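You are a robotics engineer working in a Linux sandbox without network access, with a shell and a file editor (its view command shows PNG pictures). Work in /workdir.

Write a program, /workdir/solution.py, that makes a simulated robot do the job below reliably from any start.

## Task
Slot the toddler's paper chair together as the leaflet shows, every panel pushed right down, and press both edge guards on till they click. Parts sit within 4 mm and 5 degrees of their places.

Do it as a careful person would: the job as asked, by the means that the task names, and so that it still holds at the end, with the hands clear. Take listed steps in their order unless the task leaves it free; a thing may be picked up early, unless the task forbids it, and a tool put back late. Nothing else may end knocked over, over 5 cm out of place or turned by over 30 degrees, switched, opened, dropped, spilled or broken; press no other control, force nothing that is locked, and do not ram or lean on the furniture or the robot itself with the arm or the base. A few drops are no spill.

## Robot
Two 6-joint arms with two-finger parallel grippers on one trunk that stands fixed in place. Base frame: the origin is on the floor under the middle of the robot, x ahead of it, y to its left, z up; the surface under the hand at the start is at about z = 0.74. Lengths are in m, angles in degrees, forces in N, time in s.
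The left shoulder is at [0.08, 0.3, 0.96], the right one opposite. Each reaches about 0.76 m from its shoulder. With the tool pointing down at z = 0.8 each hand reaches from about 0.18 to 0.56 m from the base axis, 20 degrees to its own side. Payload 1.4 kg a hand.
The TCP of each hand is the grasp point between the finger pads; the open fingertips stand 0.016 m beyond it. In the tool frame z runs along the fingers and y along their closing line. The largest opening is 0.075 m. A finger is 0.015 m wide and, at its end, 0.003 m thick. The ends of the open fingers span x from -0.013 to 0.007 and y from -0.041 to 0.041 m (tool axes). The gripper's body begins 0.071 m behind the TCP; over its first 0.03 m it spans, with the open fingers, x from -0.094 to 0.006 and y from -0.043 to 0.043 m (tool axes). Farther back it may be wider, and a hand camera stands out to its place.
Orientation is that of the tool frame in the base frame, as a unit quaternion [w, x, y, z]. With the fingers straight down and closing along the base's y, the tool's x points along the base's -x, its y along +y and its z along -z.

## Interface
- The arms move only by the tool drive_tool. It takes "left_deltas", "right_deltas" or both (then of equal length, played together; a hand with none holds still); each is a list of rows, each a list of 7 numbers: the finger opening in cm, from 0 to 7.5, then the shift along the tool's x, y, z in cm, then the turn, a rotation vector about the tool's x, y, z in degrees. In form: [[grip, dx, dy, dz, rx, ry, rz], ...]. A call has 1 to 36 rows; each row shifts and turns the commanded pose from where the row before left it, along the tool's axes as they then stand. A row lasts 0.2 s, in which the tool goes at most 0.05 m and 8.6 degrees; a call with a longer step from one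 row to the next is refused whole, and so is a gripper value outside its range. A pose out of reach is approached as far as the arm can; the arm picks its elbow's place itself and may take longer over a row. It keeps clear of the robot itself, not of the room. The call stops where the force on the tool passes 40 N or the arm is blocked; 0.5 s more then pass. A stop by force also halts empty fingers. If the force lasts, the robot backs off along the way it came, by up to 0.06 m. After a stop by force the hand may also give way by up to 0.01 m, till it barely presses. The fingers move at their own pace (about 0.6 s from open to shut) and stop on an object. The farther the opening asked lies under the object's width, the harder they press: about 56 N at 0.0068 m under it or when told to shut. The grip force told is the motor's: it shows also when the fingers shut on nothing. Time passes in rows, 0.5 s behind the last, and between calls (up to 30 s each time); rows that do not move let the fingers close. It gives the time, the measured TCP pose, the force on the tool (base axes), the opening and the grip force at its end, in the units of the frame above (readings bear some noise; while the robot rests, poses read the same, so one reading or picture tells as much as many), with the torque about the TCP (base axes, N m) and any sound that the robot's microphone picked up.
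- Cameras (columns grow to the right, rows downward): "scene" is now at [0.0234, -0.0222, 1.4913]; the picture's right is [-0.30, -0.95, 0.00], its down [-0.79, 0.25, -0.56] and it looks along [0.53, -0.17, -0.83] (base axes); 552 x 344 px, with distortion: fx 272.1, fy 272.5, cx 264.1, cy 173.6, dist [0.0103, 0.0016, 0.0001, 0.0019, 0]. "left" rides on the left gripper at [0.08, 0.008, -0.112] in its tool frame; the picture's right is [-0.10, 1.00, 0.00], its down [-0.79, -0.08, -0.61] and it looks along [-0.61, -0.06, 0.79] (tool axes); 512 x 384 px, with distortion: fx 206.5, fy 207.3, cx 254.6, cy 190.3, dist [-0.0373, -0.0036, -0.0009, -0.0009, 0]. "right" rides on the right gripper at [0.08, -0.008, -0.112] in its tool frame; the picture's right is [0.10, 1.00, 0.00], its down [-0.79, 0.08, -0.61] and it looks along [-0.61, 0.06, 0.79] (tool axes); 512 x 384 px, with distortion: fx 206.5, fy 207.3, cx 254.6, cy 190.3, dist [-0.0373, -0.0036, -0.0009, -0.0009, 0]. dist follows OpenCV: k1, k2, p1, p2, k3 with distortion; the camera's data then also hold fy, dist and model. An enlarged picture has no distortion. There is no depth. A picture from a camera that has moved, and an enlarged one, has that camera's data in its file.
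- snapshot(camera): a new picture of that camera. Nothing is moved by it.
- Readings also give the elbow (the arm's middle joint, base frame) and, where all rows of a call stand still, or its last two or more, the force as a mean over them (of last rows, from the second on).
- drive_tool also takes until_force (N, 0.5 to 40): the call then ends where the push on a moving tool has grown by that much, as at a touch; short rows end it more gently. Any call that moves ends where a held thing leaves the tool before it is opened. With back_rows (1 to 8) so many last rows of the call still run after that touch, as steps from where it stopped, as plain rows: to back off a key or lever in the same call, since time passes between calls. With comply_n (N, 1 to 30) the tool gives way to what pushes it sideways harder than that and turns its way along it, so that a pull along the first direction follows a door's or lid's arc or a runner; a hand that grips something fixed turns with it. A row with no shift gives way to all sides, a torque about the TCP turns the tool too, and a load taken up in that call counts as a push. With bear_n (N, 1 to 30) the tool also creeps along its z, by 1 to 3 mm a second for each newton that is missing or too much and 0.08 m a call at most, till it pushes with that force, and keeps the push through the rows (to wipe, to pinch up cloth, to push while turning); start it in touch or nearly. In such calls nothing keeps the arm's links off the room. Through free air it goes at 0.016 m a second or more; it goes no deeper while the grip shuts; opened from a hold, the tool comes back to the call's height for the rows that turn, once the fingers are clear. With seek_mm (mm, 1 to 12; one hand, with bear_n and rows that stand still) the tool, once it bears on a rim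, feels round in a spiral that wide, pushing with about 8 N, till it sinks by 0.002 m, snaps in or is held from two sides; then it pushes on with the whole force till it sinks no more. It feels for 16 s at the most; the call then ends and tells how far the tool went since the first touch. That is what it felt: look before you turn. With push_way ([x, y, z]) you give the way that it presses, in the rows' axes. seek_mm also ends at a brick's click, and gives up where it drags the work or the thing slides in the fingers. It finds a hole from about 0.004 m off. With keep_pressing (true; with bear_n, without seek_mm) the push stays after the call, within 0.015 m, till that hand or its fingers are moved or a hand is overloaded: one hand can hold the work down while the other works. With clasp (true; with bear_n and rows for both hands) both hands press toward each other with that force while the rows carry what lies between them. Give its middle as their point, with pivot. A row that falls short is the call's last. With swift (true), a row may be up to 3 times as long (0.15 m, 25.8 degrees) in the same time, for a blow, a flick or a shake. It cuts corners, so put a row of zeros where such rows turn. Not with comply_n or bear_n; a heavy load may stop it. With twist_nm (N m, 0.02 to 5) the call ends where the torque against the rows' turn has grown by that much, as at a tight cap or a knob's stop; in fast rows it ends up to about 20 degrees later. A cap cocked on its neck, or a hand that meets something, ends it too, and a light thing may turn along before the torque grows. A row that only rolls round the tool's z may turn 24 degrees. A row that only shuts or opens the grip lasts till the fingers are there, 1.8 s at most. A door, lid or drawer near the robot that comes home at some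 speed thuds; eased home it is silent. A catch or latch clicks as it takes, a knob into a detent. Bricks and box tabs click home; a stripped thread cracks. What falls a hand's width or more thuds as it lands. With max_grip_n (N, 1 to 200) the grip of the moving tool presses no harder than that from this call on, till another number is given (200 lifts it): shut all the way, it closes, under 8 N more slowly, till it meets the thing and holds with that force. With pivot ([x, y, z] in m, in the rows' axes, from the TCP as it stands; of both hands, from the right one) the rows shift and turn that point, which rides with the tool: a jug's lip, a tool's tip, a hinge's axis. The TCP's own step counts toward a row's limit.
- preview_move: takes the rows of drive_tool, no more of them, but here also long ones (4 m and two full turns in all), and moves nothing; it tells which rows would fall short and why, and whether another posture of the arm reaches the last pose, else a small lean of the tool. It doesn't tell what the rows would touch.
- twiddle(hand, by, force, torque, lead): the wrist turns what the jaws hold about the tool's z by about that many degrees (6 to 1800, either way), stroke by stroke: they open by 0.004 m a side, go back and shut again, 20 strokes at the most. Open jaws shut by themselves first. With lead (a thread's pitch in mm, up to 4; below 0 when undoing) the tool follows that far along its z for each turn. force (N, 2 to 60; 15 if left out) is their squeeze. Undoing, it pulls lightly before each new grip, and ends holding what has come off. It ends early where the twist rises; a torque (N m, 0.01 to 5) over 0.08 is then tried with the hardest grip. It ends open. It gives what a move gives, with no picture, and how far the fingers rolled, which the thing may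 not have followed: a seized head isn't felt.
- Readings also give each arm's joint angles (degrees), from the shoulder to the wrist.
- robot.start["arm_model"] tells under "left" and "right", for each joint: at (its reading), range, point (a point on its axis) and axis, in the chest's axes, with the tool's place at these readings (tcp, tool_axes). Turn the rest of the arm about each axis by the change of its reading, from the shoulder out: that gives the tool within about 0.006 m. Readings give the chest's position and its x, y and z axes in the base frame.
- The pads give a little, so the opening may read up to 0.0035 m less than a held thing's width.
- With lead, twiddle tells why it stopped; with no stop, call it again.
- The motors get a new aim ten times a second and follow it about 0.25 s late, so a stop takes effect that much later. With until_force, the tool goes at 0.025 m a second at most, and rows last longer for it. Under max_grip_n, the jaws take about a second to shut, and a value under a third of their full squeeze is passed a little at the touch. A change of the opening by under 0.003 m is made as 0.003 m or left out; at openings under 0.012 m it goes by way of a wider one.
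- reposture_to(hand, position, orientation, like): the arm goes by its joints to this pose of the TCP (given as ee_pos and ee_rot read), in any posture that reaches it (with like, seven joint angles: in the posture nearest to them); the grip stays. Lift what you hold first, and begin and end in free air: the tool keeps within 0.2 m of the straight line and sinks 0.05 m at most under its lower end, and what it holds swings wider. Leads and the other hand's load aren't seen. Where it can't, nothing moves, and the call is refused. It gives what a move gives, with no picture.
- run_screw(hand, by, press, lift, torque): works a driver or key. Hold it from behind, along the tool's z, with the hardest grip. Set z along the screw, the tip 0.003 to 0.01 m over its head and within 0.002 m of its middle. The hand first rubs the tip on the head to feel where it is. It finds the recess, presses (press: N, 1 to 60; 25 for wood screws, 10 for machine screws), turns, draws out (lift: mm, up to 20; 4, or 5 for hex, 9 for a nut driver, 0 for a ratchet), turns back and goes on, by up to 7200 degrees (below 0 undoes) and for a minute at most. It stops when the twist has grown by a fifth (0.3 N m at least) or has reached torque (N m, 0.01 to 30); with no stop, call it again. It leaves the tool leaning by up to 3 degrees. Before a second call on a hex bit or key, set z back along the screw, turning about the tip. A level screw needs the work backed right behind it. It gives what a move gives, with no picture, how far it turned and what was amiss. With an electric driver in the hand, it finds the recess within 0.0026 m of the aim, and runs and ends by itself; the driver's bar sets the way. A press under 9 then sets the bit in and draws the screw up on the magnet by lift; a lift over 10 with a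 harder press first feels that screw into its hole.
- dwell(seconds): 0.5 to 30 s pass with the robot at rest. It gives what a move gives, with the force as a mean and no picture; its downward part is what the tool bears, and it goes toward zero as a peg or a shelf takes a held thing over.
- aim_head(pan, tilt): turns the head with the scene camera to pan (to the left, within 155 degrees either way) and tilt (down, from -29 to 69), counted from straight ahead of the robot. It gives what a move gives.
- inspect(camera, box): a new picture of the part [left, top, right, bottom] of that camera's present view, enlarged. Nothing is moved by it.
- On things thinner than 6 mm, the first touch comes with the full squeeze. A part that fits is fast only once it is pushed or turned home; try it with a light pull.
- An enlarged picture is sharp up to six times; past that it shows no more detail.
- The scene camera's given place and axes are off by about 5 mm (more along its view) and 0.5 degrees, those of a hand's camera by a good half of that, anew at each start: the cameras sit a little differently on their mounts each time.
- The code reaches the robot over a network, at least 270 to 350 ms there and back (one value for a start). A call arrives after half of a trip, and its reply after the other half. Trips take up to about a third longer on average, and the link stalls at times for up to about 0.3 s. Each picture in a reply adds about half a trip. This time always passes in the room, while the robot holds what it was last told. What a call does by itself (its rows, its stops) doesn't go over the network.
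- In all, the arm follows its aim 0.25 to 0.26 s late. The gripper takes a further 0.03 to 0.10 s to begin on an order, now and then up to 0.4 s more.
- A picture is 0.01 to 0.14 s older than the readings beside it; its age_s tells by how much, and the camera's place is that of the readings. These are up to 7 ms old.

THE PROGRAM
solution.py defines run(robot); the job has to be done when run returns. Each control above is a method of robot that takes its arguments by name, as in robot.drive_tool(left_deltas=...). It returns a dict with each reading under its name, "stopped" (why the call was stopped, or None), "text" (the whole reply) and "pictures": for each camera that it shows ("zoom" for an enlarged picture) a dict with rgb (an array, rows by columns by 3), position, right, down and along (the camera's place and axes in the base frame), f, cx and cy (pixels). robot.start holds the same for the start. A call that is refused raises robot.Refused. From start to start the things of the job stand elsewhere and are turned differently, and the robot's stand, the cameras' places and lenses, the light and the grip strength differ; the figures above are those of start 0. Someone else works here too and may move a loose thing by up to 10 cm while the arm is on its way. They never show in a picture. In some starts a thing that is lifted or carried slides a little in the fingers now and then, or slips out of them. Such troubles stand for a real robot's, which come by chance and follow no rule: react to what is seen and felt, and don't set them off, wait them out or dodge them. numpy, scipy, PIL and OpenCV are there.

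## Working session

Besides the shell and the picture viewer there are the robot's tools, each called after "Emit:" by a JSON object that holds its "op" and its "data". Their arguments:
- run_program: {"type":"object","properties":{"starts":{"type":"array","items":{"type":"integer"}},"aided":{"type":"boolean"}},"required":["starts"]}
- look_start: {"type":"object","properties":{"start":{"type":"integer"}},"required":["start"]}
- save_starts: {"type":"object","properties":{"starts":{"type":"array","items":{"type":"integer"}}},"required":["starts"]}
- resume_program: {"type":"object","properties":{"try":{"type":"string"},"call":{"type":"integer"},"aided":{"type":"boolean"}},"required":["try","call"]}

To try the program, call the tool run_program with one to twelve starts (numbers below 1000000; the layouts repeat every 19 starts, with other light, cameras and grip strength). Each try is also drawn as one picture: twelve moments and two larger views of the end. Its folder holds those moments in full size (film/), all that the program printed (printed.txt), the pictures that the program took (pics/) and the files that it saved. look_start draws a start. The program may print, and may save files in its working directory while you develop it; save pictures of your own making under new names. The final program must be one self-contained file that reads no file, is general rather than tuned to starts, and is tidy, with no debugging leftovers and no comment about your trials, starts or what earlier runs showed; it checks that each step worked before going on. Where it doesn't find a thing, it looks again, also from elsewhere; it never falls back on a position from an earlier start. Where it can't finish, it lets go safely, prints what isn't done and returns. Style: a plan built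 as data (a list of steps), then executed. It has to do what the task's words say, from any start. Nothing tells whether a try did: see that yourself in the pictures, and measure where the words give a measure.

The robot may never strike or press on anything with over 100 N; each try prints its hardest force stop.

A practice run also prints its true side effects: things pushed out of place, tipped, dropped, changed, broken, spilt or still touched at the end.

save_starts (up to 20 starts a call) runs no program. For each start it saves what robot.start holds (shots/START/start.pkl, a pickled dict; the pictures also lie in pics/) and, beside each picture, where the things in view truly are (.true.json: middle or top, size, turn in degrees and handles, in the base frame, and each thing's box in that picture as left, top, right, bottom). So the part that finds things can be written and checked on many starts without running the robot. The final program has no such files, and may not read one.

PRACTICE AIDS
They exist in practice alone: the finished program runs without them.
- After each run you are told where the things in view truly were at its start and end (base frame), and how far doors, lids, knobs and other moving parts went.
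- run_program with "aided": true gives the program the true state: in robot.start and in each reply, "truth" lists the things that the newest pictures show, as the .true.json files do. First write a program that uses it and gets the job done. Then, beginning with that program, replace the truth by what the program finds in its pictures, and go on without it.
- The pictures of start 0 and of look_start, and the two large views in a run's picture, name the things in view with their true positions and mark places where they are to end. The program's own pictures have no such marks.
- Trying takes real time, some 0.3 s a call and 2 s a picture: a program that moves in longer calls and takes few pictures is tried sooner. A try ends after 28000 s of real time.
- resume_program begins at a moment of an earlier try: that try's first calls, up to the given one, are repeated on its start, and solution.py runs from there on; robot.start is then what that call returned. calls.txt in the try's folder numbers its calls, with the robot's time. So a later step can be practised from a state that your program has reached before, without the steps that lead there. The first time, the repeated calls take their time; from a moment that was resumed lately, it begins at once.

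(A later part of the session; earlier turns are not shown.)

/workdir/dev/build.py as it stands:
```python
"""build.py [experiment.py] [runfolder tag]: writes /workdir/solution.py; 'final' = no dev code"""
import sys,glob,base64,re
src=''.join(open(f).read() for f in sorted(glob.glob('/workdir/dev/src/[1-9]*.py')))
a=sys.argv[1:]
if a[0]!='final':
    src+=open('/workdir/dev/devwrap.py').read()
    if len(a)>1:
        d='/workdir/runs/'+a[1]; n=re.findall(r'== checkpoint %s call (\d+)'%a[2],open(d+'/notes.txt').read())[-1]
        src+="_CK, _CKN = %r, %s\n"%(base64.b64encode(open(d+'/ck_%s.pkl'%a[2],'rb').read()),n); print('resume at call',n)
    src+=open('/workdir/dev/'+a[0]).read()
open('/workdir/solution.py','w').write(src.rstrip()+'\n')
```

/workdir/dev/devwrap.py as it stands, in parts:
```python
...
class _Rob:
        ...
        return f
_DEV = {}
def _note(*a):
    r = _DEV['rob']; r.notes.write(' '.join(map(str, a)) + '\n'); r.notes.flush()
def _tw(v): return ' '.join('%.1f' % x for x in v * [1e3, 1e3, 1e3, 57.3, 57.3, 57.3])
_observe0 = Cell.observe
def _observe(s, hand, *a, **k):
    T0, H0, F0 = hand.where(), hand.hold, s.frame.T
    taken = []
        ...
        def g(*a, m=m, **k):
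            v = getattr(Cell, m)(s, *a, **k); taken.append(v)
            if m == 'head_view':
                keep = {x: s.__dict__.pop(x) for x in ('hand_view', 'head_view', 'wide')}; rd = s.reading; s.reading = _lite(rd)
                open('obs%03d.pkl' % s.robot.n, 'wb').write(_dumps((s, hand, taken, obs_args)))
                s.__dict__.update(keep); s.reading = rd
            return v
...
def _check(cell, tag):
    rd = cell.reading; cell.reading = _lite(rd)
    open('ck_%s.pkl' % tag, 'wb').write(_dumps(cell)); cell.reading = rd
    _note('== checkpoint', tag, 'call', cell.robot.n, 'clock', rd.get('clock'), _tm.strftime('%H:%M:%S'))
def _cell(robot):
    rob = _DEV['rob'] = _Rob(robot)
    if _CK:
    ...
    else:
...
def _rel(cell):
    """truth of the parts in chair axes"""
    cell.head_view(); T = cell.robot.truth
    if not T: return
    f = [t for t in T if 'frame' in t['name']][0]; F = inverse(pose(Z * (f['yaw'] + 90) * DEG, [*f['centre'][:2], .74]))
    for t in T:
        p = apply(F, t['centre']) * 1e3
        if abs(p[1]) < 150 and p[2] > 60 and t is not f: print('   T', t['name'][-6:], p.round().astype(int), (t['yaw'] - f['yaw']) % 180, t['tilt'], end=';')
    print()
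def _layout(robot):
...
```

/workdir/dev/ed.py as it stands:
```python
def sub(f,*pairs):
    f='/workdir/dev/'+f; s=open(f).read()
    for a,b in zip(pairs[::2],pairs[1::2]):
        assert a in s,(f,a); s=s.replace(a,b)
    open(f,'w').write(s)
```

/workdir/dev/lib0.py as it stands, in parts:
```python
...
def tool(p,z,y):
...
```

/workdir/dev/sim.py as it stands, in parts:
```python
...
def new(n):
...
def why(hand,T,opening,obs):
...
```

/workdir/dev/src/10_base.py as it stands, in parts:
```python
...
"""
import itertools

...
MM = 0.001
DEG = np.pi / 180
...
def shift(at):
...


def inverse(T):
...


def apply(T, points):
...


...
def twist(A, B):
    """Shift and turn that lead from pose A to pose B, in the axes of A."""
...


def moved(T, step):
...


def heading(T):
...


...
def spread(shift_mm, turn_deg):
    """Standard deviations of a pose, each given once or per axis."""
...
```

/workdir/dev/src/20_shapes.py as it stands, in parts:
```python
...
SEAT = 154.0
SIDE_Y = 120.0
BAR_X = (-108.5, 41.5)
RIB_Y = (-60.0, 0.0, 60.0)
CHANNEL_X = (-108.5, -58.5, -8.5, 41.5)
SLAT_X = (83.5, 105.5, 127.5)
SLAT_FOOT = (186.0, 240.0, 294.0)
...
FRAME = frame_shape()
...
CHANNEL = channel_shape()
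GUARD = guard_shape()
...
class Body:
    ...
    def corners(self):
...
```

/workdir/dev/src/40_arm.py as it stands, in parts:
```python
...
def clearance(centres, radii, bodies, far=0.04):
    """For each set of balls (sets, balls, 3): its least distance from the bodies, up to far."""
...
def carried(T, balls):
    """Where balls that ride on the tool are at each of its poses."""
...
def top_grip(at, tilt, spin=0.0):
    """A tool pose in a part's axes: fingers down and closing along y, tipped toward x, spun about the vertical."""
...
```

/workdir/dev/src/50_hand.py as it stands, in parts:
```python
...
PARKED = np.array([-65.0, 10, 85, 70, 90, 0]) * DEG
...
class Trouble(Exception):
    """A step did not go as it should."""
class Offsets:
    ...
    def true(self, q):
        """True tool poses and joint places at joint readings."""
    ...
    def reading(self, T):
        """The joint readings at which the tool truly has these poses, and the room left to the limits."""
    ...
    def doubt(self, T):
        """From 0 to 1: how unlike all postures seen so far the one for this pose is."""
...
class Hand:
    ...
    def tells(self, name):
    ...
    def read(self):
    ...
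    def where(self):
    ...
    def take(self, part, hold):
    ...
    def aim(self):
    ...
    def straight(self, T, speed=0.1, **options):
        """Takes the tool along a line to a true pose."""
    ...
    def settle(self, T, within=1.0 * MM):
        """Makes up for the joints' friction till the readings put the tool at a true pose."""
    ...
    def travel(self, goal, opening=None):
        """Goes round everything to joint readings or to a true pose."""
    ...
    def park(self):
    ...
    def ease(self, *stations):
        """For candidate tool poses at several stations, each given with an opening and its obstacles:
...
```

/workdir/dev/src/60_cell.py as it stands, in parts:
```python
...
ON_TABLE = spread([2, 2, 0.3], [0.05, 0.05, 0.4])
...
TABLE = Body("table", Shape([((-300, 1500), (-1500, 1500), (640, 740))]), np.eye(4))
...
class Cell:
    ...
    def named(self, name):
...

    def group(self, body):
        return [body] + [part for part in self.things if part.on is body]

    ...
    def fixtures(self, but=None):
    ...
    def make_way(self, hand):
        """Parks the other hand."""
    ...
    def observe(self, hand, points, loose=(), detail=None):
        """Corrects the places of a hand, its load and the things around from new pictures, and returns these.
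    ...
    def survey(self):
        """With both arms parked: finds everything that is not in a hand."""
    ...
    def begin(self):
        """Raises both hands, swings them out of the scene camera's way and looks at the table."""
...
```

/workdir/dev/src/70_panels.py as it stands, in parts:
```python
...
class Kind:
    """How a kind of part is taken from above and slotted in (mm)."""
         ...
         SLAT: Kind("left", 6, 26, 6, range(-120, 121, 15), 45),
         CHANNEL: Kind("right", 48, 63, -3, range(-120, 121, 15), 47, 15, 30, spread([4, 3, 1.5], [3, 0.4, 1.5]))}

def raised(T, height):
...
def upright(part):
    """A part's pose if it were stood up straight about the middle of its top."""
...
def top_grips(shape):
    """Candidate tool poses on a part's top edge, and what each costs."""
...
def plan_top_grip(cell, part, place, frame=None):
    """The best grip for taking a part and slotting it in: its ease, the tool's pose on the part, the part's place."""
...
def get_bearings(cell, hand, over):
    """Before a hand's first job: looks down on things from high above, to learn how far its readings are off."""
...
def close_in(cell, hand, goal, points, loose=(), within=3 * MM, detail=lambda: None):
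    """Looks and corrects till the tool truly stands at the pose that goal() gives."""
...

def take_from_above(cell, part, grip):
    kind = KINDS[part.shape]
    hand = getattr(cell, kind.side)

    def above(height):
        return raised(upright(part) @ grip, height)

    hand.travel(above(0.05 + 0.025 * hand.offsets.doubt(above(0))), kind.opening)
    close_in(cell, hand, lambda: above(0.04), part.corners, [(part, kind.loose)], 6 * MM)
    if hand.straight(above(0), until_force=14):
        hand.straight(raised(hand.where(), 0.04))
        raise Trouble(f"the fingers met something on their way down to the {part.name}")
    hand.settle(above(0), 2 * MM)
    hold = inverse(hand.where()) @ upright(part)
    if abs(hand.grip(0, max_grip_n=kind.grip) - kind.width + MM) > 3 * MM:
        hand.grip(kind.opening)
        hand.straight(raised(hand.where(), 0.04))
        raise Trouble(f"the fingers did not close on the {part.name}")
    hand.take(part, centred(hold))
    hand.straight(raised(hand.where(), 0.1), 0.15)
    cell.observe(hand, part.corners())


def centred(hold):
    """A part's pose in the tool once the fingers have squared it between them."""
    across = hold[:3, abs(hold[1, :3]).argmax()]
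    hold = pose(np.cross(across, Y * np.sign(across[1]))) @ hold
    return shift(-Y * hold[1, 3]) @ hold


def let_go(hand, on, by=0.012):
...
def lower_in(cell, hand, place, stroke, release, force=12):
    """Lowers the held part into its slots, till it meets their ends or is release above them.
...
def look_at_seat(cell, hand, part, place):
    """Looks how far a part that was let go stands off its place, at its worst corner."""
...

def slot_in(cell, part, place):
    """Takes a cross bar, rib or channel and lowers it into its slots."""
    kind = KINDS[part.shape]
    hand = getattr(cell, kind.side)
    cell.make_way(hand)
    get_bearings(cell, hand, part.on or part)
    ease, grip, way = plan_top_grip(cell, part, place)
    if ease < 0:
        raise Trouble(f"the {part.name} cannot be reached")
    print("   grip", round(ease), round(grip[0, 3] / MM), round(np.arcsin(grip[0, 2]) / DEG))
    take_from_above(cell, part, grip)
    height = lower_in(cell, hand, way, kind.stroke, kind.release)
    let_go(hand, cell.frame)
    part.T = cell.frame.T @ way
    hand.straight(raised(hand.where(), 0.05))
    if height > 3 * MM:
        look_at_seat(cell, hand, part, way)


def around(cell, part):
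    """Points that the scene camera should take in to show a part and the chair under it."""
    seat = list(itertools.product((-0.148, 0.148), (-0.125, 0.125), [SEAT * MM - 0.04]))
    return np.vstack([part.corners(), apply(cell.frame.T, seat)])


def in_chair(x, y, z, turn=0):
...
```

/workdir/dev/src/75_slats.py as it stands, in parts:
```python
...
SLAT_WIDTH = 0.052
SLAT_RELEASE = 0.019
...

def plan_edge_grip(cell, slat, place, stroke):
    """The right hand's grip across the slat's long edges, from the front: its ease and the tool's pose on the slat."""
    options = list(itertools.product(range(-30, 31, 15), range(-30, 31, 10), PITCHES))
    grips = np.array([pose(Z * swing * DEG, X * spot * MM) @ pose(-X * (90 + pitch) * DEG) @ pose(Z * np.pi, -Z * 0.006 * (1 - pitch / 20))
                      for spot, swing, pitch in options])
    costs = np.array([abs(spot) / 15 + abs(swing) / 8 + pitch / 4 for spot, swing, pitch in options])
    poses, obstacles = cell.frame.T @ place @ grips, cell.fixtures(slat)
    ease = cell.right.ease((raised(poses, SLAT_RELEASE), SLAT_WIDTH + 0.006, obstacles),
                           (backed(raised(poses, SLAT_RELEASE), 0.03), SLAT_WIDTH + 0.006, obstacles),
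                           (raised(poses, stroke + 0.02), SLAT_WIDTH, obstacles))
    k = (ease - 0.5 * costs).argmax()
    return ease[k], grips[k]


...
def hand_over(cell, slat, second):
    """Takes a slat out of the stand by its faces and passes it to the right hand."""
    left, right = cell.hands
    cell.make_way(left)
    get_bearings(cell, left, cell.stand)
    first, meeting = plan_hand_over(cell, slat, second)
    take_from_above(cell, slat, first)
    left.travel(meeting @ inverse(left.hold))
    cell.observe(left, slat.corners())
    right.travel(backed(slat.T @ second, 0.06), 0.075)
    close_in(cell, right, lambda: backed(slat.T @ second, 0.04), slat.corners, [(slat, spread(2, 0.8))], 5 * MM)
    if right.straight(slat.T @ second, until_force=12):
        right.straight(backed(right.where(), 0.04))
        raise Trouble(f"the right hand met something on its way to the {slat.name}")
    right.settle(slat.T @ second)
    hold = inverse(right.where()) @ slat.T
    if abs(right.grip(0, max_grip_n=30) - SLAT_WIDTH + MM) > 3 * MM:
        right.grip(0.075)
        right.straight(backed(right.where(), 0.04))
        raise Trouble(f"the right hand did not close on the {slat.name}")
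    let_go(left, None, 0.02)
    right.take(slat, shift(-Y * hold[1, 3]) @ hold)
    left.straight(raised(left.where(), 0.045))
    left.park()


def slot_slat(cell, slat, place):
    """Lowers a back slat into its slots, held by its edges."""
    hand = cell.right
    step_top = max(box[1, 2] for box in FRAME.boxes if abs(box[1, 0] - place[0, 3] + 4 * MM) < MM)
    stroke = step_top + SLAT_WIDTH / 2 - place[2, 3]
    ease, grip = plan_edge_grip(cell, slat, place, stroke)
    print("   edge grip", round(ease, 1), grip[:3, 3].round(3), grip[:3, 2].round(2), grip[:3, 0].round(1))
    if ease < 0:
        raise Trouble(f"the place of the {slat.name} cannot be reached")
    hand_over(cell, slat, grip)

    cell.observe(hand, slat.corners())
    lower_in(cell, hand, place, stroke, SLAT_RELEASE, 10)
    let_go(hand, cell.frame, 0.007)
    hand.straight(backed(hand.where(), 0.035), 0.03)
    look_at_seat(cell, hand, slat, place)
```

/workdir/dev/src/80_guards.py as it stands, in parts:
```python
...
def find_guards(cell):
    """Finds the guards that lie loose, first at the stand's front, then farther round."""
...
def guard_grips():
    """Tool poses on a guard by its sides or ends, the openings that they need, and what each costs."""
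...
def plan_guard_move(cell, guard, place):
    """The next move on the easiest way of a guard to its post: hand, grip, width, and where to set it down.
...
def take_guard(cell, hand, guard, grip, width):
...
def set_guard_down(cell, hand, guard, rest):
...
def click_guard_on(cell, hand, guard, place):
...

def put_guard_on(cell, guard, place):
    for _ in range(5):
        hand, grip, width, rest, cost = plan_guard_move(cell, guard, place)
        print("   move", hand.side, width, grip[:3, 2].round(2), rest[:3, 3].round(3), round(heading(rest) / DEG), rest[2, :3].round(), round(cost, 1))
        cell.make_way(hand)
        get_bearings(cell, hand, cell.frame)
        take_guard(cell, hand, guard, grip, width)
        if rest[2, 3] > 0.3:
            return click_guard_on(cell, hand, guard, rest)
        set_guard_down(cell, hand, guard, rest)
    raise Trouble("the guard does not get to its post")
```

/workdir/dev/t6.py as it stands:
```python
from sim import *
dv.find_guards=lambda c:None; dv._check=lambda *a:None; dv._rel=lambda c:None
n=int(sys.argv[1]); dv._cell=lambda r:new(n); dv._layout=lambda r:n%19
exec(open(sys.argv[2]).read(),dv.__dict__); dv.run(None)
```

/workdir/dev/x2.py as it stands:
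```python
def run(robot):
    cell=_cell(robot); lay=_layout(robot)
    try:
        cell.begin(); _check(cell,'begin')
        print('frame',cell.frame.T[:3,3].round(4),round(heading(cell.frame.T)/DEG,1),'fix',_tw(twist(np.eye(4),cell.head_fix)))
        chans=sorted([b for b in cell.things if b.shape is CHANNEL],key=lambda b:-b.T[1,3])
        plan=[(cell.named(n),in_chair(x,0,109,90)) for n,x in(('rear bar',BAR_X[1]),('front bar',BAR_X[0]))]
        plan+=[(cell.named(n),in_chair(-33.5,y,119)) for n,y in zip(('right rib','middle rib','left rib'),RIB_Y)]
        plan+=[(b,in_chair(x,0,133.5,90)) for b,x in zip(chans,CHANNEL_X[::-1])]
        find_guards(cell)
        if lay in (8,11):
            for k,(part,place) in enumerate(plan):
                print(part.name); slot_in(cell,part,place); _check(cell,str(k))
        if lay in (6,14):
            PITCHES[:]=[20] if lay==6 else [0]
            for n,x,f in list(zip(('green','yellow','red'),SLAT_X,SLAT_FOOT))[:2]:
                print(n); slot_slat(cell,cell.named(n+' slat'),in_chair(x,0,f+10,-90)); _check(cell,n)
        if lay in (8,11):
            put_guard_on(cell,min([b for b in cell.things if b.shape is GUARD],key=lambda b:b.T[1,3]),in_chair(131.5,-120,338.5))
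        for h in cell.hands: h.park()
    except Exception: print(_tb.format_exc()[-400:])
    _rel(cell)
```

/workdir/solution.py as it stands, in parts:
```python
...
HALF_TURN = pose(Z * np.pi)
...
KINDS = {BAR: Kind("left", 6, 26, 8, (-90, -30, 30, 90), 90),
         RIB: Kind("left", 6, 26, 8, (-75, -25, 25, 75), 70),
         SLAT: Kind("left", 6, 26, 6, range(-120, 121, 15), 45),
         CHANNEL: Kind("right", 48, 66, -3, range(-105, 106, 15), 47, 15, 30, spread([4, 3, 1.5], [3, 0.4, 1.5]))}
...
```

```bash
cd /workdir/dev; cat > a.py <<'E'
from sim import *
for n in (5,6,17,8):
    cell=new(n); print('layout',n)
    part,place=max([b for b in cell.things if b.shape is CHANNEL],key=lambda b:b.T[1,3]),in_chair(41.5,0,133.5,90)
    kind=KINDS[part.shape]; hand=getattr(cell,kind.side); obs=cell.fixtures(part)
    grips,costs=top_grips(CHANNEL); P=upright(part)@grips
    t=hand.ease((P,kind.opening,obs),(raised(P,.1),kind.opening,[]))
    def pl(place):
      return np.max([hand.ease((raised(cell.frame.T@w@grips,.015),.06,obs),(raised(cell.frame.T@w@grips,.062),.048,obs)) for w in (place,place@HALF_TURN)],axis=0)
    p=pl(place); p2=pl(in_chair(-8.5,0,133.5,90))
    for tilt in (0,15,30,45):
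        row=[]
        for spot in range(-120,121,30):
            k=[i for i,g in enumerate(grips) if abs(g[0,3]*1e3-spot)<1 and abs(np.arcsin(g[0,2])/DEG-tilt)<1 and g[0,0]<0]
            row.append('%3d/%3d/%3d'%(max(-99,t[k[0]]),max(-99,p[k[0]]),max(-99,p2[k[0]])) if k else '-')
        print(tilt,' '.join(row))
E
python3 a.py
```

```text
layout 5
0  -3/-26/-15  -6/-34/-15  -9/-42/-24 -12/-42/-24 -15/-34/-16 -15/-27/-15 -23/-20/-16 -37/-14/ -5 -51/-15/  0
15  -1/-14/  1  -3/-20/ -8  -7/-26/ -8 -10/-34/-15 -13/-41/-23 -15/-44/-26 -15/-36/-24 -15/-29/-24 -22/-22/-24
30   2/ -6/ 12  -1/ -5/ 12  -5/-10/  9  -8/-16/  2 -11/-23/ -4 -13/-30/-11 -14/-38/-20 -15/-44/-29 -14/-36/-32
45   3/ -5/ 12   0/ -8/ 12  -2/  3/ 12  -5/  1/ 12 - - - - -
layout 6
0   5/-21/-16   5/-27/-15   8/-34/-15  12/-34/-16  12/-27/-15  12/-21/-16  10/-16/ -6   0/-15/ -1 -11/-15/  1
15   5/-11/  3   5/-16/  0   6/-21/ -9  10/-27/ -8  12/-34/-15  12/-36/-23  12/-29/-23  12/-23/-23  12/-20/-16
30 -25/ -6/ 12  -1/ -4/ 12   5/ -8/ 12   8/-12/  7  12/-18/  1  12/-24/ -4  12/-30/-11  12/-36/-19  12/-29/-27
45 -41/ -5/ 12 -11/ -7/ 12   5/  3/ 12   6/  2/ 12 - - - - -
layout 17
0   5/-18/ -8   5/-22/-16  12/-27/-15  12/-27/-15  12/-23/-16  12/-18/ -8  12/-15/ -4 -12/-15/ -2 -41/-15/ -1
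15   6/-13/  0   5/-16/ -1   8/-19/ -5  12/-23/-11  12/-27/ -9  12/-29/-12  12/-24/-19   7/-20/-17 -22/-18/-10
30 -20/-12/  4  -3/-10/  6   5/-11/  7  12/-13/  7  12/-16/  5  12/-20/  1  12/-24/ -3  12/-28/ -9   1/-23/-15
45 -43/-12/  6 -13/ -9/ 10   5/ -5/ 12   7/ -3/ 12 - - - - -
layout 8
0   6/-15/ -1   6/-15/ -7   6/-22/-14   7/-23/-15   8/-15/ -8   8/-15/ -5   9/-16/ -2  -1/ -7/  1 -31/ -7/  4
15   6/ -6/ 11   6/ -9/ 10   6/ -8/  6   7/-15/  0   7/-22/ -6   8/-25/-13   8/-23/-22   9/-23/-11  -9/-23/ -6
30 -20/ -6/ 12 -20/ -4/ 12   6/  6/ 12   6/  1/ 12   7/ -4/ 12   7/-11/  6   8/-18/ -1   9/-27/ -9   9/-30/-18
45 -56/ -5/ 12 -30/ -7/ 12   0/  3/ 12   6/ 12/ 12 - - - - -
```

```bash
cd /workdir/dev; cat > a.py <<'E'
from sim import *
for n in (8,6):
    cell=new(n); print('layout',n); hand=cell.right; obs=cell.fixtures()
    for spot,tilt in ((0,0),(0,15),(0,30),(-30,30),(30,0),(-30,45)):
      for spin in (0,180):
        P=cell.frame.T@in_chair(41.5,0,133.5,90)@top_grip([spot*MM,0,.0295],tilt*DEG,spin*DEG); print(spot,tilt,spin,P[:3,0].round(1),end=' ')
        why(hand,raised(P,.015),.06,obs)
E
python3 a.py | sed 's/(np.int64([0-9]*), np.int64([0-9]*))//'
```

```text
layout 8
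0 0 0 [ 0.1 -1.   0. ] q [ 45.  70.  14.  96.  90. -49.] room [-31.] own 18  []
0 0 180 [-0.1  1.   0. ] q [ 37.  68.  14.  98.  90. 123.] room [-10.] own 16  []
0 15 0 [ 0.1 -1.  -0.3] q [ 41.  68.  14.  89.  78. -52.] room [-13.] own 25  []
0 15 180 [-0.1  1.  -0.3] q [ 41.  69.  14. 107. 102. 128.] room [-24.] own 8  []
0 30 0 [ 0.1 -0.9 -0.5] q [ 37.  56.  37.  69.  65. -53.] room [5.] own 42  []
0 30 180 [-0.1  0.9 -0.5] q [ 45.  71.  14. 116. 112. 135.] room [-43.] own -2  []
-30 30 0 [ 0.1 -0.9 -0.5] q [ 34.  50.  48.  66.  64. -56.] room [12.] own 45  []
-30 30 180 [-0.1  0.9 -0.5] q [ 43.  71.  14. 115. 113. 133.] room [-33.] own -1  []
30 0 0 [ 0.1 -1.   0. ] q [ 47.  71.  14.  96.  90. -47.] room [-40.] own 19  []
30 0 180 [-0.1  1.   0. ] q [ 40.  69.  14.  98.  90. 126.] room [-14.] own 17  []
-30 45 0 [ 0.  -0.7 -0.7] q [ 30.  41.  68.  47.  51. -55.] room [29.] own 57  []
-30 45 180 [-0.   0.7 -0.7] q [ 46.  74.  14. 126. 122. 142.] room [-50.] own -12  []
layout 6
0 0 0 [ 0.1 -1.   0. ] q [ 40.  71.  14.  96.  90. -53.] room [-41.] own 19  []
0 0 180 [-0.1  1.   0. ] q [ 32.  69.  14.  97.  90. 119.] room [-19.] own 17  []
0 15 0 [ 0.1 -1.  -0.3] q [ 36.  69.  14.  89.  77. -56.] room [-25.] own 25  []
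0 15 180 [-0.1  1.  -0.3] q [ 36.  70.  14. 105. 103. 124.] room [-35.] own 10  []
0 30 0 [ 0.  -0.9 -0.5] q [ 32.  69.  14.  82.  64. -57.] room [-9.] own 31  []
0 30 180 [-0.   0.9 -0.5] q [ 40.  72.  14. 113. 114. 131.] room [-52.] own 1  []
-30 30 0 [ 0.  -0.9 -0.5] q [ 29.  68.  14.  84.  63. -60.] room [-3.] own 30  []
-30 30 180 [-0.   0.9 -0.5] q [ 37.  71.  14. 113. 114. 128.] room [-43.] own 1  []
30 0 0 [ 0.1 -1.   0. ] q [ 42.  71.  14.  95.  90. -51.] room [-50.] own 19  []
30 0 180 [-0.1  1.   0. ] q [ 35.  70.  14.  97.  90. 122.] room [-26.] own 18  []
-30 45 0 [ 0.  -0.7 -0.7] q [ 25.  52.  49.  59.  49. -60.] room [12.] own 50  []
-30 45 180 [-0.   0.7 -0.7] q [ 41.  74.  14. 123. 124. 138.] room [-59.] own -10  [('frame', 'h', 9)]
```

```bash
cd /workdir/dev; cat > t8.py <<'E'
from sim import *
def post(cell,y):
    grips,w=guard_grips(); out=[]
    for wd in (0.013,0.036):
        P=cell.frame.T@in_chair(131.5,y,338.5)@grips[w==wd]; obs=cell.fixtures()
        out.append(max(h.ease((raised(P,.03),wd+.02,[]),(P,wd+.02,obs)).max() for h in cell.hands))
    return out[0]
def eases(cell,full=False):
    things=cell.things; ch=sorted([b for b in things if b.shape is CHANNEL],key=lambda b:-b.T[1,3])
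    def only(p,place):
        cell.things=[b for b in things if b is p or not b.on and b.shape is not GUARD]
        try: return plan_top_grip(cell,p,place)[0]
        finally: cell.things=things
    yield only(cell.named('rear bar'),in_chair(41.5,0,109,90))
    yield only(cell.named('right rib'),in_chair(-33.5,-60,119))
    yield post(cell,120); yield post(cell,-120)
    yield only(ch[2],in_chair(41.5,0,133.5,90))
    yield only(ch[0],in_chair(-108.5,0,133.5,90))
    for n,x,f,st in (('green',83.5,196,44),('red',127.5,304,66)): yield plan_edge_grip(cell,cell.named(n+' slat'),in_chair(x,0,f,-90),st*MM)[0]
if __name__=='__main__':
  for n in map(int,sys.argv[1:]):
    cell=new(n); T=cell.frame.T; t0=time.process_time()
    print(n,T[:2,3].round(2),round(heading(T)/DEG),[round(e) for e in eases(cell)],round(time.process_time()-t0,1),end=' ')
    cell.frame.T=T@shift([-.045,0,0]); print([round(e) for e in eases(cell)])
E
python3 t8.py 0 1 2 3 4 5 6 7 8 9 > /tmp/a.txt & python3 t8.py 10 11 12 13 14 15 16 17 18 > /tmp/b.txt; wait; cat /tmp/a.txt /tmp/b.txt
```

```text
0 [ 0.41 -0.1 ] 9 [12, -2, 12, 12, 12, 12, 12, 12] 1.2 [12, -6, 12, 12, 12, 12, 12, 12]
1 [ 0.57 -0.1 ] -21 [-79, 12, -3, 12, 12, 12, 12, 12] 0.6 [-62, 12, 12, 12, 12, 12, 12, 12]
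2 [ 0.41 -0.02] 9 [12, 12, 12, 12, 12, 12, 12, 12] 1.1 [12, 12, 12, 12, 12, 12, 12, 12]
3 [0.37 0.08] 7 [12, 12, 12, 12, 12, 12, 12, 12] 0.9 [12, 12, 12, 12, 12, 12, 12, 12]
4 [ 0.44 -0.02] -7 [9, 12, 12, 12, 12, 12, 12, 12] 0.8 [12, 12, 12, 12, 12, 12, 12, 12]
5 [0.48 0.05] -1 [9, 12, 12, 12, 12, 6, 12, 12] 0.6 [12, 12, 12, 12, 12, 7, 12, 12]
6 [0.47 0.03] 3 [12, 12, 12, 12, 12, 12, 12, 12] 0.8 [12, 12, 12, 12, 12, 12, 12, 12]
7 [ 0.45 -0.05] -2 [11, 12, 12, 12, 12, 12, 12, 12] 0.9 [12, 12, 12, 12, 12, 12, 12, 12]
8 [0.42 0.05] 4 [12, 12, 12, 12, 12, 8, 12, 12] 0.9 [12, 12, 12, 12, 12, 8, 12, 12]
9 [ 0.57 -0.08] 1 [-21, 12, 12, 12, -21, 12, 12, 12] 0.6 [-7, 12, 12, 12, 1, 12, 12, 12]
10 [ 0.43 -0.06] 2 [10, 12, 12, 12, 12, 10, 12, 12] 1.1 [12, 12, 12, 12, 12, 10, 12, 12]
11 [ 0.49 -0.  ] 3 [9, 12, 12, 12, 7, 12, 12, 12] 0.8 [12, 12, 12, 12, 12, 12, 12, 12]
12 [0.41 0.02] -9 [12, 12, 12, 12, 12, 12, 12, 12] 0.8 [12, 12, 12, 12, 12, 12, 12, 12]
13 [0.48 0.08] -9 [-9, 12, 12, 12, 12, 12, 12, 12] 0.7 [8, 12, 12, 12, 12, 12, 12, 12]
14 [0.5  0.01] -1 [5, 12, 12, 12, 11, 12, 12, 12] 0.7 [12, 12, 12, 12, 12, 12, 12, 12]
15 [ 0.48 -0.09] -7 [-3, 12, 12, 12, 12, 12, 12, 12] 0.9 [5, 12, 12, 12, 12, 12, 12, 12]
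16 [0.49 0.14] 1 [1, 12, 12, 12, -2, 12, 12, 12] 0.6 [6, 12, 12, 12, 8, 12, 12, 12]
17 [0.44 0.03] 15 [12, 12, 12, 12, 3, 12, 12, 12] 0.9 [12, 12, 12, 12, 12, 12, 12, 12]
18 [0.43 0.02] -6 [11, 12, 12, 12, 12, 12, 12, 12] 0.8 [12, 12, 12, 12, 12, 12, 12, 12]
```

```bash
cd /workdir/dev; cat > e5.py <<'E'
from ed import sub
s=open('src/70_panels.py').read()
a=s.index('def take_from_above'); b=s.index('def centred')
s=s[:a]+'''def grasp_from_above(cell, hand, part, grip):
    """Closes a hand on a part's top edge, and returns the part's pose in the tool."""
    kind = KINDS[part.shape]

    def above(height):
        return raised(upright(part) @ grip, height)

    hand.travel(above(0.05 + 0.025 * hand.offsets.doubt(above(0))), kind.opening)
    close_in(cell, hand, lambda: above(0.04), part.corners, [(part, kind.loose)], 6 * MM)
    if hand.straight(above(0), until_force=14):
        raise Trouble(f"the fingers met something on their way down to the {part.name}")
    hand.settle(above(0), 2 * MM)
    hold = inverse(hand.where()) @ upright(part)
    if abs(hand.grip(0, max_grip_n=kind.grip) - kind.width + MM) > 3 * MM:
        hand.grip(kind.opening)
        raise Trouble(f"the fingers did not close on the {part.name}")
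    return centred(hold)


def take_from_above(cell, hand, part, grip):
    hand.take(part, grasp_from_above(cell, hand, part, grip))
    hand.straight(raised(hand.where(), 0.1), 0.15)
    cell.observe(hand, part.corners())


'''+s[b:]
a=s.index('def slot_in'); b=s.index('def around')
s=s[:a]+'''def slot_in(cell, parts, place):
    """Takes the handiest of these cross bars, ribs or channels and lowers it into its slots."""
    kind = KINDS[parts[0].shape]
    hand = getattr(cell, kind.side)
    if hand.load:
        part, way = hand.load, max((place, place @ HALF_TURN),
                                   key=lambda way: hand.offsets.reading(cell.frame.T @ way @ inverse(hand.hold))[1][0])
    else:
        cell.make_way(hand)
        get_bearings(cell, hand, parts[0].on or parts[len(parts) // 2])
        (ease, grip, way), part = max(((plan_top_grip(cell, part, place), part) for part in parts),
                                      key=lambda option: min(option[0][0], 10) + option[1].T[1, 3])
        if ease < 0:
            raise Trouble(f"the {part.name} cannot be reached")
        print("   grip", round(ease), round(grip[0, 3] / MM), round(np.arcsin(grip[0, 2]) / DEG))
        take_from_above(cell, hand, part, grip)
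    height = lower_in(cell, hand, way, kind.stroke, kind.release)
    let_go(hand, cell.frame)
    part.T = cell.frame.T @ way
    hand.straight(raised(hand.where(), 0.05))
    if height > 3 * MM:
        look_at_seat(cell, hand, part, way)


'''+s[b:]
open('src/70_panels.py','w').write(s)
sub('src/70_panels.py','''         CHANNEL: Kind(''','''         FRAME: Kind("left", 6, 26, 8, (-58.5, -8.5), 0, loose=ON_TABLE),
         CHANNEL: Kind(''')
sub('src/75_slats.py','take_from_above(cell, slat, first)','take_from_above(cell, left, slat, first)',
'''def slot_slat(cell, slat, place):
    """Lowers a back slat into its slots, held by its edges."""
    hand = cell.right
    step_top = max(box[1, 2] for box in FRAME.boxes if abs(box[1, 0] - place[0, 3] + 4 * MM) < MM)
    stroke = step_top + SLAT_WIDTH / 2 - place[2, 3]
    ease, grip = plan_edge_grip(cell, slat, place, stroke)
    print("   edge grip", round(ease, 1), grip[:3, 3].round(3), grip[:3, 2].round(2), grip[:3, 0].round(1))
    if ease < 0:
        raise Trouble(f"the place of the {slat.name} cannot be reached")
    hand_over(cell, slat, grip)

    cell.observe(hand, slat.corners())
    lower_in(cell, hand, place, stroke, SLAT_RELEASE, 10)
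''','''def slot_slat(cell, slats, place):
    """Lowers a back slat into its slots, held by its edges."""
    hand, slat = cell.right, slats[0]
    if not hand.load:
        ease, grip = plan_edge_grip(cell, slat, place)
        print("   edge grip", round(ease, 1), grip[:3, 3].round(3), grip[:3, 2].round(2))
        if ease < 0:
            raise Trouble(f"the place of the {slat.name} cannot be reached")
        hand_over(cell, slat, grip)
    cell.observe(hand, slat.corners())
    lower_in(cell, hand, place, slat_stroke(place), SLAT_RELEASE, 10)
''',
'''def plan_edge_grip(cell, slat, place, stroke):''','''def slat_stroke(place):
    """How far above its place a slat is clear of its slots."""
    step_top = max(box[1, 2] for box in FRAME.boxes if abs(box[1, 0] - place[0, 3] + 4 * MM) < MM)
    return step_top + SLAT_WIDTH / 2 - place[2, 3]


def plan_edge_grip(cell, slat, place):''','raised(poses, stroke + 0.02)','raised(poses, slat_stroke(place) + 0.02)',
'''    let_go(hand, cell.frame, 0.007)
''','''    let_go(hand, cell.frame, 0.007)
    slat.T = cell.frame.T @ place
''')
s=open('src/80_guards.py').read()
a=s.index('def put_guard_on')
s=s[:a]+'''def put_guard_on(cell, _, place):
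    """Brings a guard to a post, by way of the seat where need be, and presses it on."""
    for hand in cell.hands:
        hand.park()
    guard = min(find_guards(cell), key=lambda guard: abs(guard.T[1, 3] - (cell.frame.T @ place)[1, 3]))
    for _ in range(5):
        hand, grip, width, rest, cost = plan_guard_move(cell, guard, place)
        print("   move", hand.side, width, grip[:3, 2].round(2), rest[:3, 3].round(3), round(heading(rest) / DEG), rest[2, :3].round(), round(cost, 1))
        cell.make_way(hand)
        take_guard(cell, hand, guard, grip, width)
        if rest[2, 3] > 0.3:
            return click_guard_on(cell, hand, guard, rest)
        set_guard_down(cell, hand, guard, rest)
    raise Trouble("the guard does not get to its post")


'''
open('src/80_guards.py','w').write(s)
sub('src/80_guards.py','''>= 2:
                return
''','''>= 2:
                return [b for b in cell.things if b.shape is GUARD and not b.on]
''')
open('src/85_frame.py','w').write('''# ---------------------------------------------------------------- pulling the frame within reach

FOOTPRINT = np.array([(x, y, 5) for x in np.linspace(-148, 148, 16) for y in (-SIDE_Y - 3, SIDE_Y + 3)]) * MM


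def step_ease(cell, step):
    """How easily a step can be done with the frame where it is now."""
    if step.do is put_guard_on:
        grips, widths = guard_grips()
        poses = cell.frame.T @ step.place @ grips[widths < 0.02]
        return max(hand.ease((raised(poses, 0.03), 0.03, []), (poses, 0.03, cell.fixtures())).max() for hand in cell.hands)
    parts = cell.waiting(step.part)
    if step.do is slot_slat:
        return plan_edge_grip(cell, parts[0], step.place)[0]
    things = cell.things
    part = sorted(parts, key=lambda part: part.T[1, 3])[-1 if step.place[0, 3] < -0.1 else 0]
    cell.things = [b for b in things if b is part or not b.on]
    ease = plan_top_grip(cell, part, step.place)[0]
    cell.things = things
    return ease


def best_frame_pose(cell, steps):
    """The nearest pose, with a free way to it, at which the frame is well within reach for all steps; None if it is now."""
    home, steps = cell.frame.T, list(steps)
    neighbours = [b for b in cell.fixtures(cell.frame) if b is not TABLE]

    def gap(poses):
        points = carried(poses, np.vstack([FOOTPRINT, FOOTPRINT + Z * 0.035]))
        return clearance(points, np.zeros(points.shape[1]), neighbours)

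    moves = np.array(list(itertools.product(range(0, -140, -15), range(-45, 46, 15), [0], [0], [0], range(-28, 29, 4))))
    costs = np.hypot(moves[:, 0], moves[:, 1]) / 40 + abs(moves[:, 5]) / 12
    moves = moves * spread(1, 1)
    ways = np.min([gap(np.array([moved(home, move * share) for move in moves])) for share in (0.3, 0.65, 1)], axis=0)
    free = ways >= min(0.014, gap(home[None])[0] - 2 * MM)
    best = -np.inf, None
    for cost, move in sorted(zip(costs[free], moves[free]), key=lambda option: option[0]):
        cell.frame.T, merit = moved(home, move), 10 - cost
        for step in steps[:]:
            if merit <= best[0]:
                break
            ease = step_ease(cell, step) - cost + 3 * (not cost)
            if ease < merit:
                merit = ease
                steps.insert(0, steps.pop(steps.index(step)))
        if merit > best[0]:
            best = merit, cell.frame.T if cost else None
    cell.frame.T = home
    print("   frame", round(best[0], 1), best[1] is not None and (twist(home, best[1]) * [1e3, 1e3, 1e3, 57, 57, 57]).round())
    return best[1]


def drag_frame(cell, goal):
    """Takes the frame by the top edge of a side and slides it over the table."""
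    options = list(itertools.product(KINDS[FRAME].spots, range(-20, 61, 10), (0, 180)))
    choices = []
    for hand in cell.hands:
        grips = np.array([top_grip(np.array([x, hand.arm.sign * SIDE_Y, SEAT - 8]) * MM, tilt * DEG, spin * DEG)
                          for x, tilt, spin in options])
        others = cell.fixtures(cell.frame)
        ease = hand.ease((raised(cell.frame.T @ grips, 0.075), 0.026, []), (cell.frame.T @ grips, 0.026, cell.fixtures()),
                         (goal @ grips, 0.026, others))
        choices += [(e - abs(tilt - 20) / 20 + x / 50, hand, grip) for e, grip, (x, tilt, _) in zip(ease, grips, options)]
    _, hand, grip = max(choices, key=lambda choice: choice[0])
    cell.make_way(hand)
    get_bearings(cell, hand, cell.frame)
    start = cell.frame.T
    grasp_from_above(cell, hand, cell.frame, grip)
    hand.straight(goal @ inverse(start) @ hand.offsets.true(hand.aim())[0][0], until_force=20)
    hand.grip(KINDS[FRAME].opening)
    cell.frame.T = goal
    hand.straight(raised(hand.where(), 0.05))
    hand.park()
    cell.survey()


def bring_frame_near(cell, *_):
    for _ in range(3):
        goal = best_frame_pose(cell, PLAN[1:])
        if goal is None:
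            return
        drag_frame(cell, goal)
        print("   dragged", (twist(goal, cell.frame.T) * [1e3, 1e3, 1e3, 57, 57, 57]).round())


''')
open('src/90_run.py','w').write('''# ---------------------------------------------------------------- the plan

Step = collections.namedtuple("Step", "part do place")
TRIES = 3
PLAN = [
    Step("frame", bring_frame_near, None),
    Step("rear bar", slot_in, in_chair(BAR_X[1], 0, 109, 90)),
    Step("front bar", slot_in, in_chair(BAR_X[0], 0, 109, 90)),
    Step("right rib", slot_in, in_chair(-33.5, RIB_Y[0], 119)),
    Step("middle rib", slot_in, in_chair(-33.5, RIB_Y[1], 119)),
    Step("left rib", slot_in, in_chair(-33.5, RIB_Y[2], 119)),
    *(Step("channel", slot_in, in_chair(x, 0, 133.5, 90)) for x in CHANNEL_X[::-1]),
    *(Step(f"{colour} slat", slot_slat, in_chair(x, 0, foot + 10, -90))
      for colour, x, foot in zip(("green", "yellow", "red"), SLAT_X, SLAT_FOOT)),
    *(Step("guard", put_guard_on, in_chair(131.5, y, 338.5)) for y in (-SIDE_Y, SIDE_Y)),
]


def step_back(cell):
    """Takes the hands out of the way and finds everything anew."""
    for hand in cell.hands:
        if hand.load and hand.tells("opening") < 2 * MM:
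            let_go(hand, None)
        if abs(hand.aim() - PARKED).max() > 0.1:
            heights = [h for h in (0.02, 0.04, 0.06) if hand.offsets.reading(raised(hand.where(), h))[1][0] > 1]
            if heights:
                hand.straight(raised(hand.where(), heights[-1]), until_force=20)
    for hand in cell.hands:
        hand.park()
    cell.survey()


def carry_out(cell, step):
    for attempt in range(TRIES):
        try:
            if attempt:
                step_back(cell)
            return step.do(cell, cell.waiting(step.part), step.place)
        except Trouble as trouble:
            print(f"{step.part}: {trouble}")
    raise Trouble(f"gave up on the {step.part}")


''')
sub('src/10_base.py','import itertools','import collections\nimport itertools')
sub('src/60_cell.py','''    def group(self, body):''','''    def waiting(self, name):
        """The parts of this name that are not in the chair yet."""
        return [body for body in self.things if body.name == name and body.on is not self.frame]

    def group(self, body):''')
E
python3 e5.py; cat > t8.py <<'E'
from sim import *
for n in map(int,sys.argv[1:]):
    cell=new(n); T=cell.frame.T; t0=time.process_time()
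    print(n,T[:2,3].round(2),round(heading(T)/DEG),end=' ')
    g=best_frame_pose(cell,PLAN[1:])
    if g is not None:
        drag_frame(cell,g); print('      ',[round(step_ease(cell,s)) for s in PLAN[1:]],round(time.process_time()-t0)); best_frame_pose(cell,PLAN[1:])
E
python3 t8.py 0 1 2 3 4 5 6 7 8 9 > /tmp/a.txt 2>&1 & python3 t8.py 10 11 12 13 14 15 16 17 18 > /tmp/b.txt 2>&1; wait; cat /tmp/a.txt /tmp/b.txt
```

```text
0 [ 0.41 -0.1 ] 9    frame 9.3 [ 0.  0.  0.  0.  0. -8.]
       [12, 12, 12, 12, 12, 12, 12, 12, 12, 12, 12, 12, 12, 12] 10
   frame 10.0 False
1 [ 0.57 -0.1 ] -21    frame 5.0 [-120.    0.    0.    0.    0.   24.]
       [11, 12, 12, 12, 12, 12, 12, 12, 12, 12, 12, 12, 12, 12] 52
   frame 10.0 False
2 [ 0.41 -0.02] 9    frame 10.0 False
3 [0.37 0.08] 7    frame 10.0 False
4 [ 0.44 -0.02] -7    frame 10.0 False
5 [0.48 0.05] -1 Traceback (most recent call last):
  File "/workdir/dev/t8.py", line 5, in <module>
    g=best_frame_pose(cell,PLAN[1:])
  File "/workdir/dev/src/85_frame.py", line 46, in best_frame_pose
    steps.insert(0, steps.pop(steps.index(step)))
                              ~~~~~~~~~~~^^^^^^
ValueError: The truth value of an array with more than one element is ambiguous. Use a.any() or a.all()
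10 [ 0.43 -0.06] 2    frame 10.0 False
11 [ 0.49 -0.  ] 3    frame 10.0 False
12 [0.41 0.02] -9    frame 10.0 False
13 [0.48 0.08] -9    frame 9.0 [-15.   0.   0.   0.   0.   8.]
       [12, 12, 12, 12, 12, 12, 12, 12, 12, 12, 12, 12, 12, 12] 10
   frame 10.0 False
14 [0.5  0.01] -1    frame 9.3 [-15.   0.   0.   0.   0.   4.]
       [11, 12, 12, 12, 12, 10, 12, 12, 12, 12, 12, 12, 12, 12] 7
   frame 10.0 False
15 [ 0.48 -0.09] -7    frame 8.6 [-15.  -0.   0.   0.   0.  12.]
       [11, 12, 12, 12, 12, 12, 12, 12, 12, 12, 12, 12, 12, 12] 15
   frame 10.0 False
16 [0.49 0.14] 1    frame 8.8 [-45. -15.   0.   0.   0.   0.]
       [12, 12, 12, 12, 12, 11, 12, 12, 12, 12, 12, 12, 12, 12] 15
   frame 10.0 False
17 [0.44 0.03] 15    frame 9.7 [ 0.  0.  0.  0.  0. -4.]
       [12, 12, 12, 12, 12, 10, 12, 12, 12, 12, 12, 12, 12, 12] 7
   frame 10.0 False
18 [0.43 0.02] -6    frame 10.0 False
```

```bash
cd /workdir/dev; python3 - <<'E'
from ed import sub
sub('src/85_frame.py','steps.insert(0, steps.pop(steps.index(step)))','steps.sort(key=lambda other: other is not step)')
sub('devwrap.py','''    for t in T:
        p = apply(F, t['centre']) * 1e3
        if abs(p[1]) < 150 and p[2] > 60 and t is not f: print('   T', t['name'][-6:], p.round().astype(int), (t['yaw'] - f['yaw']) % 180, t['tilt'], end=';')
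    print()''','''    places = [s.place[:3, 3] * 1e3 for s in PLAN[1:]]; good = []; out = []
    for t in T:
        p = apply(F, t['centre']) * 1e3; d = min(np.linalg.norm(p - q) for q in places); a = (t['yaw'] - f['yaw'] + 45) % 90 - 45
        if not any(k in t['name'] for k in ('bar', 'rib', 'chan', 'slat', 'guard')): continue
        if d < 3.6 and abs(a) < 4 and t['tilt'] < 4: good.append(d)
        elif abs(p[1]) < 170 or t['tilt'] > 15: out.append('%s %s %d %d' % (t['name'][-6:], p.round().astype(int), a, t['tilt']))
    print('TRUE in place', len(good), 'worst %.1f' % max(good, default=0), '; off:', out)''',
'''_DEV = {}
''','''_DEV = {}
_print0 = print
def print(*a, **k):
    if 'rob' not in _DEV: return _print0(*a, **k)
    _note(*a)
    if not str(a[0] if a else '').startswith('   '): _print0(*a, **k)
''')
open('x3.py','w').write('''

def run(robot):
    cell=_cell(robot)
    try:
        if not _CK:
            cell.begin(); cell.next=0; _check(cell,'begin')
        for k in range(cell.next,len(PLAN)):
            print('   ####',k,PLAN[k].part)
            try: carry_out(cell,PLAN[k])
            except Trouble as t:
                print(t)
                if any(h.load for h in cell.hands): break
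            cell.next=k+1; _check(cell,str(k))
        for h in cell.hands: h.park()
    except Exception: print(_tb.format_exc()[-500:])
    _rel(cell)
''')
E
python3 t8.py 5 6 7 8 9; python3 t6.py 6 x3.py 2>&1 | tail -5; python3 build.py x3.py
```

```text
5 [0.48 0.05] -1    frame 9.5 [-15.  15.   0.   0.   0.   0.]
       [12, 12, 12, 12, 12, 12, 12, 12, 12, 12, 12, 12, 12, 12] 6
   frame 10.0 False
6 [0.47 0.03] 3    frame 10.0 False
7 [ 0.45 -0.05] -2    frame 10.0 False
8 [0.42 0.05] 4    frame 10.0 False
9 [ 0.57 -0.08] 1    frame 7.0 [-105.    0.    0.    0.    0.    4.]
       [11, 12, 12, 12, 12, 12, 12, 12, 12, 12, 12, 12, 12, 12] 31
   frame 10.0 False
           ~~~~~~~^^^^^^^^^^^^^^^^^^^^^^^^^^^^^^^^^^^^^^^^^^^
  File "/workdir/dev/src/80_guards.py", line 167, in put_guard_on
    guard = min(find_guards(cell), key=lambda guard: abs(guard.T[1, 3] - (cell.frame.T @ place)[1, 3]))
TypeError: 'NoneType' object is not iterable
```

```bash
cd /workdir/dev; sed -i 's/dv.find_guards=lambda c:None/dv.find_guards=lambda c:c.waiting("guard")/' t6.py; python3 t6.py 6 x3.py 2>&1 | tail -12
```

```text
     seen [  0.   0. -50.  -0.   0.  -0.]
   pressed None [  0.   0. -85.  -0.   0.  -0.] [-0.3, -0.1, 0.0] False
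     seen [  0.   0. -85.  -0.   0.  -0.]
   #### 14 guard
   move left 0.013 [-0.34  0.   -0.94] [-0.115 -0.03   0.168] -160 [0. 0. 1.] 4.7
   move left 0.013 [-0.87  0.   -0.5 ] [0.131 0.12  0.338] 180 [0. 0. 1.] 2.3
   pressed None [  0.  -0. -15.   0.  -0.   0.] [-0.2, -0.4, -0.1] False
     seen [  0.  -0. -15.   0.  -0.   0.]
   pressed None [  0.  -0. -50.   0.  -0.   0.] [-0.2, -0.4, -0.1] False
     seen [  0.  -0. -50.   0.  -0.   0.]
   pressed None [  0.  -0. -85.   0.  -0.   0.] [-0.2, -0.4, -0.1] False
     seen [  0.  -0. -85.   0.  -0.   0.]
```

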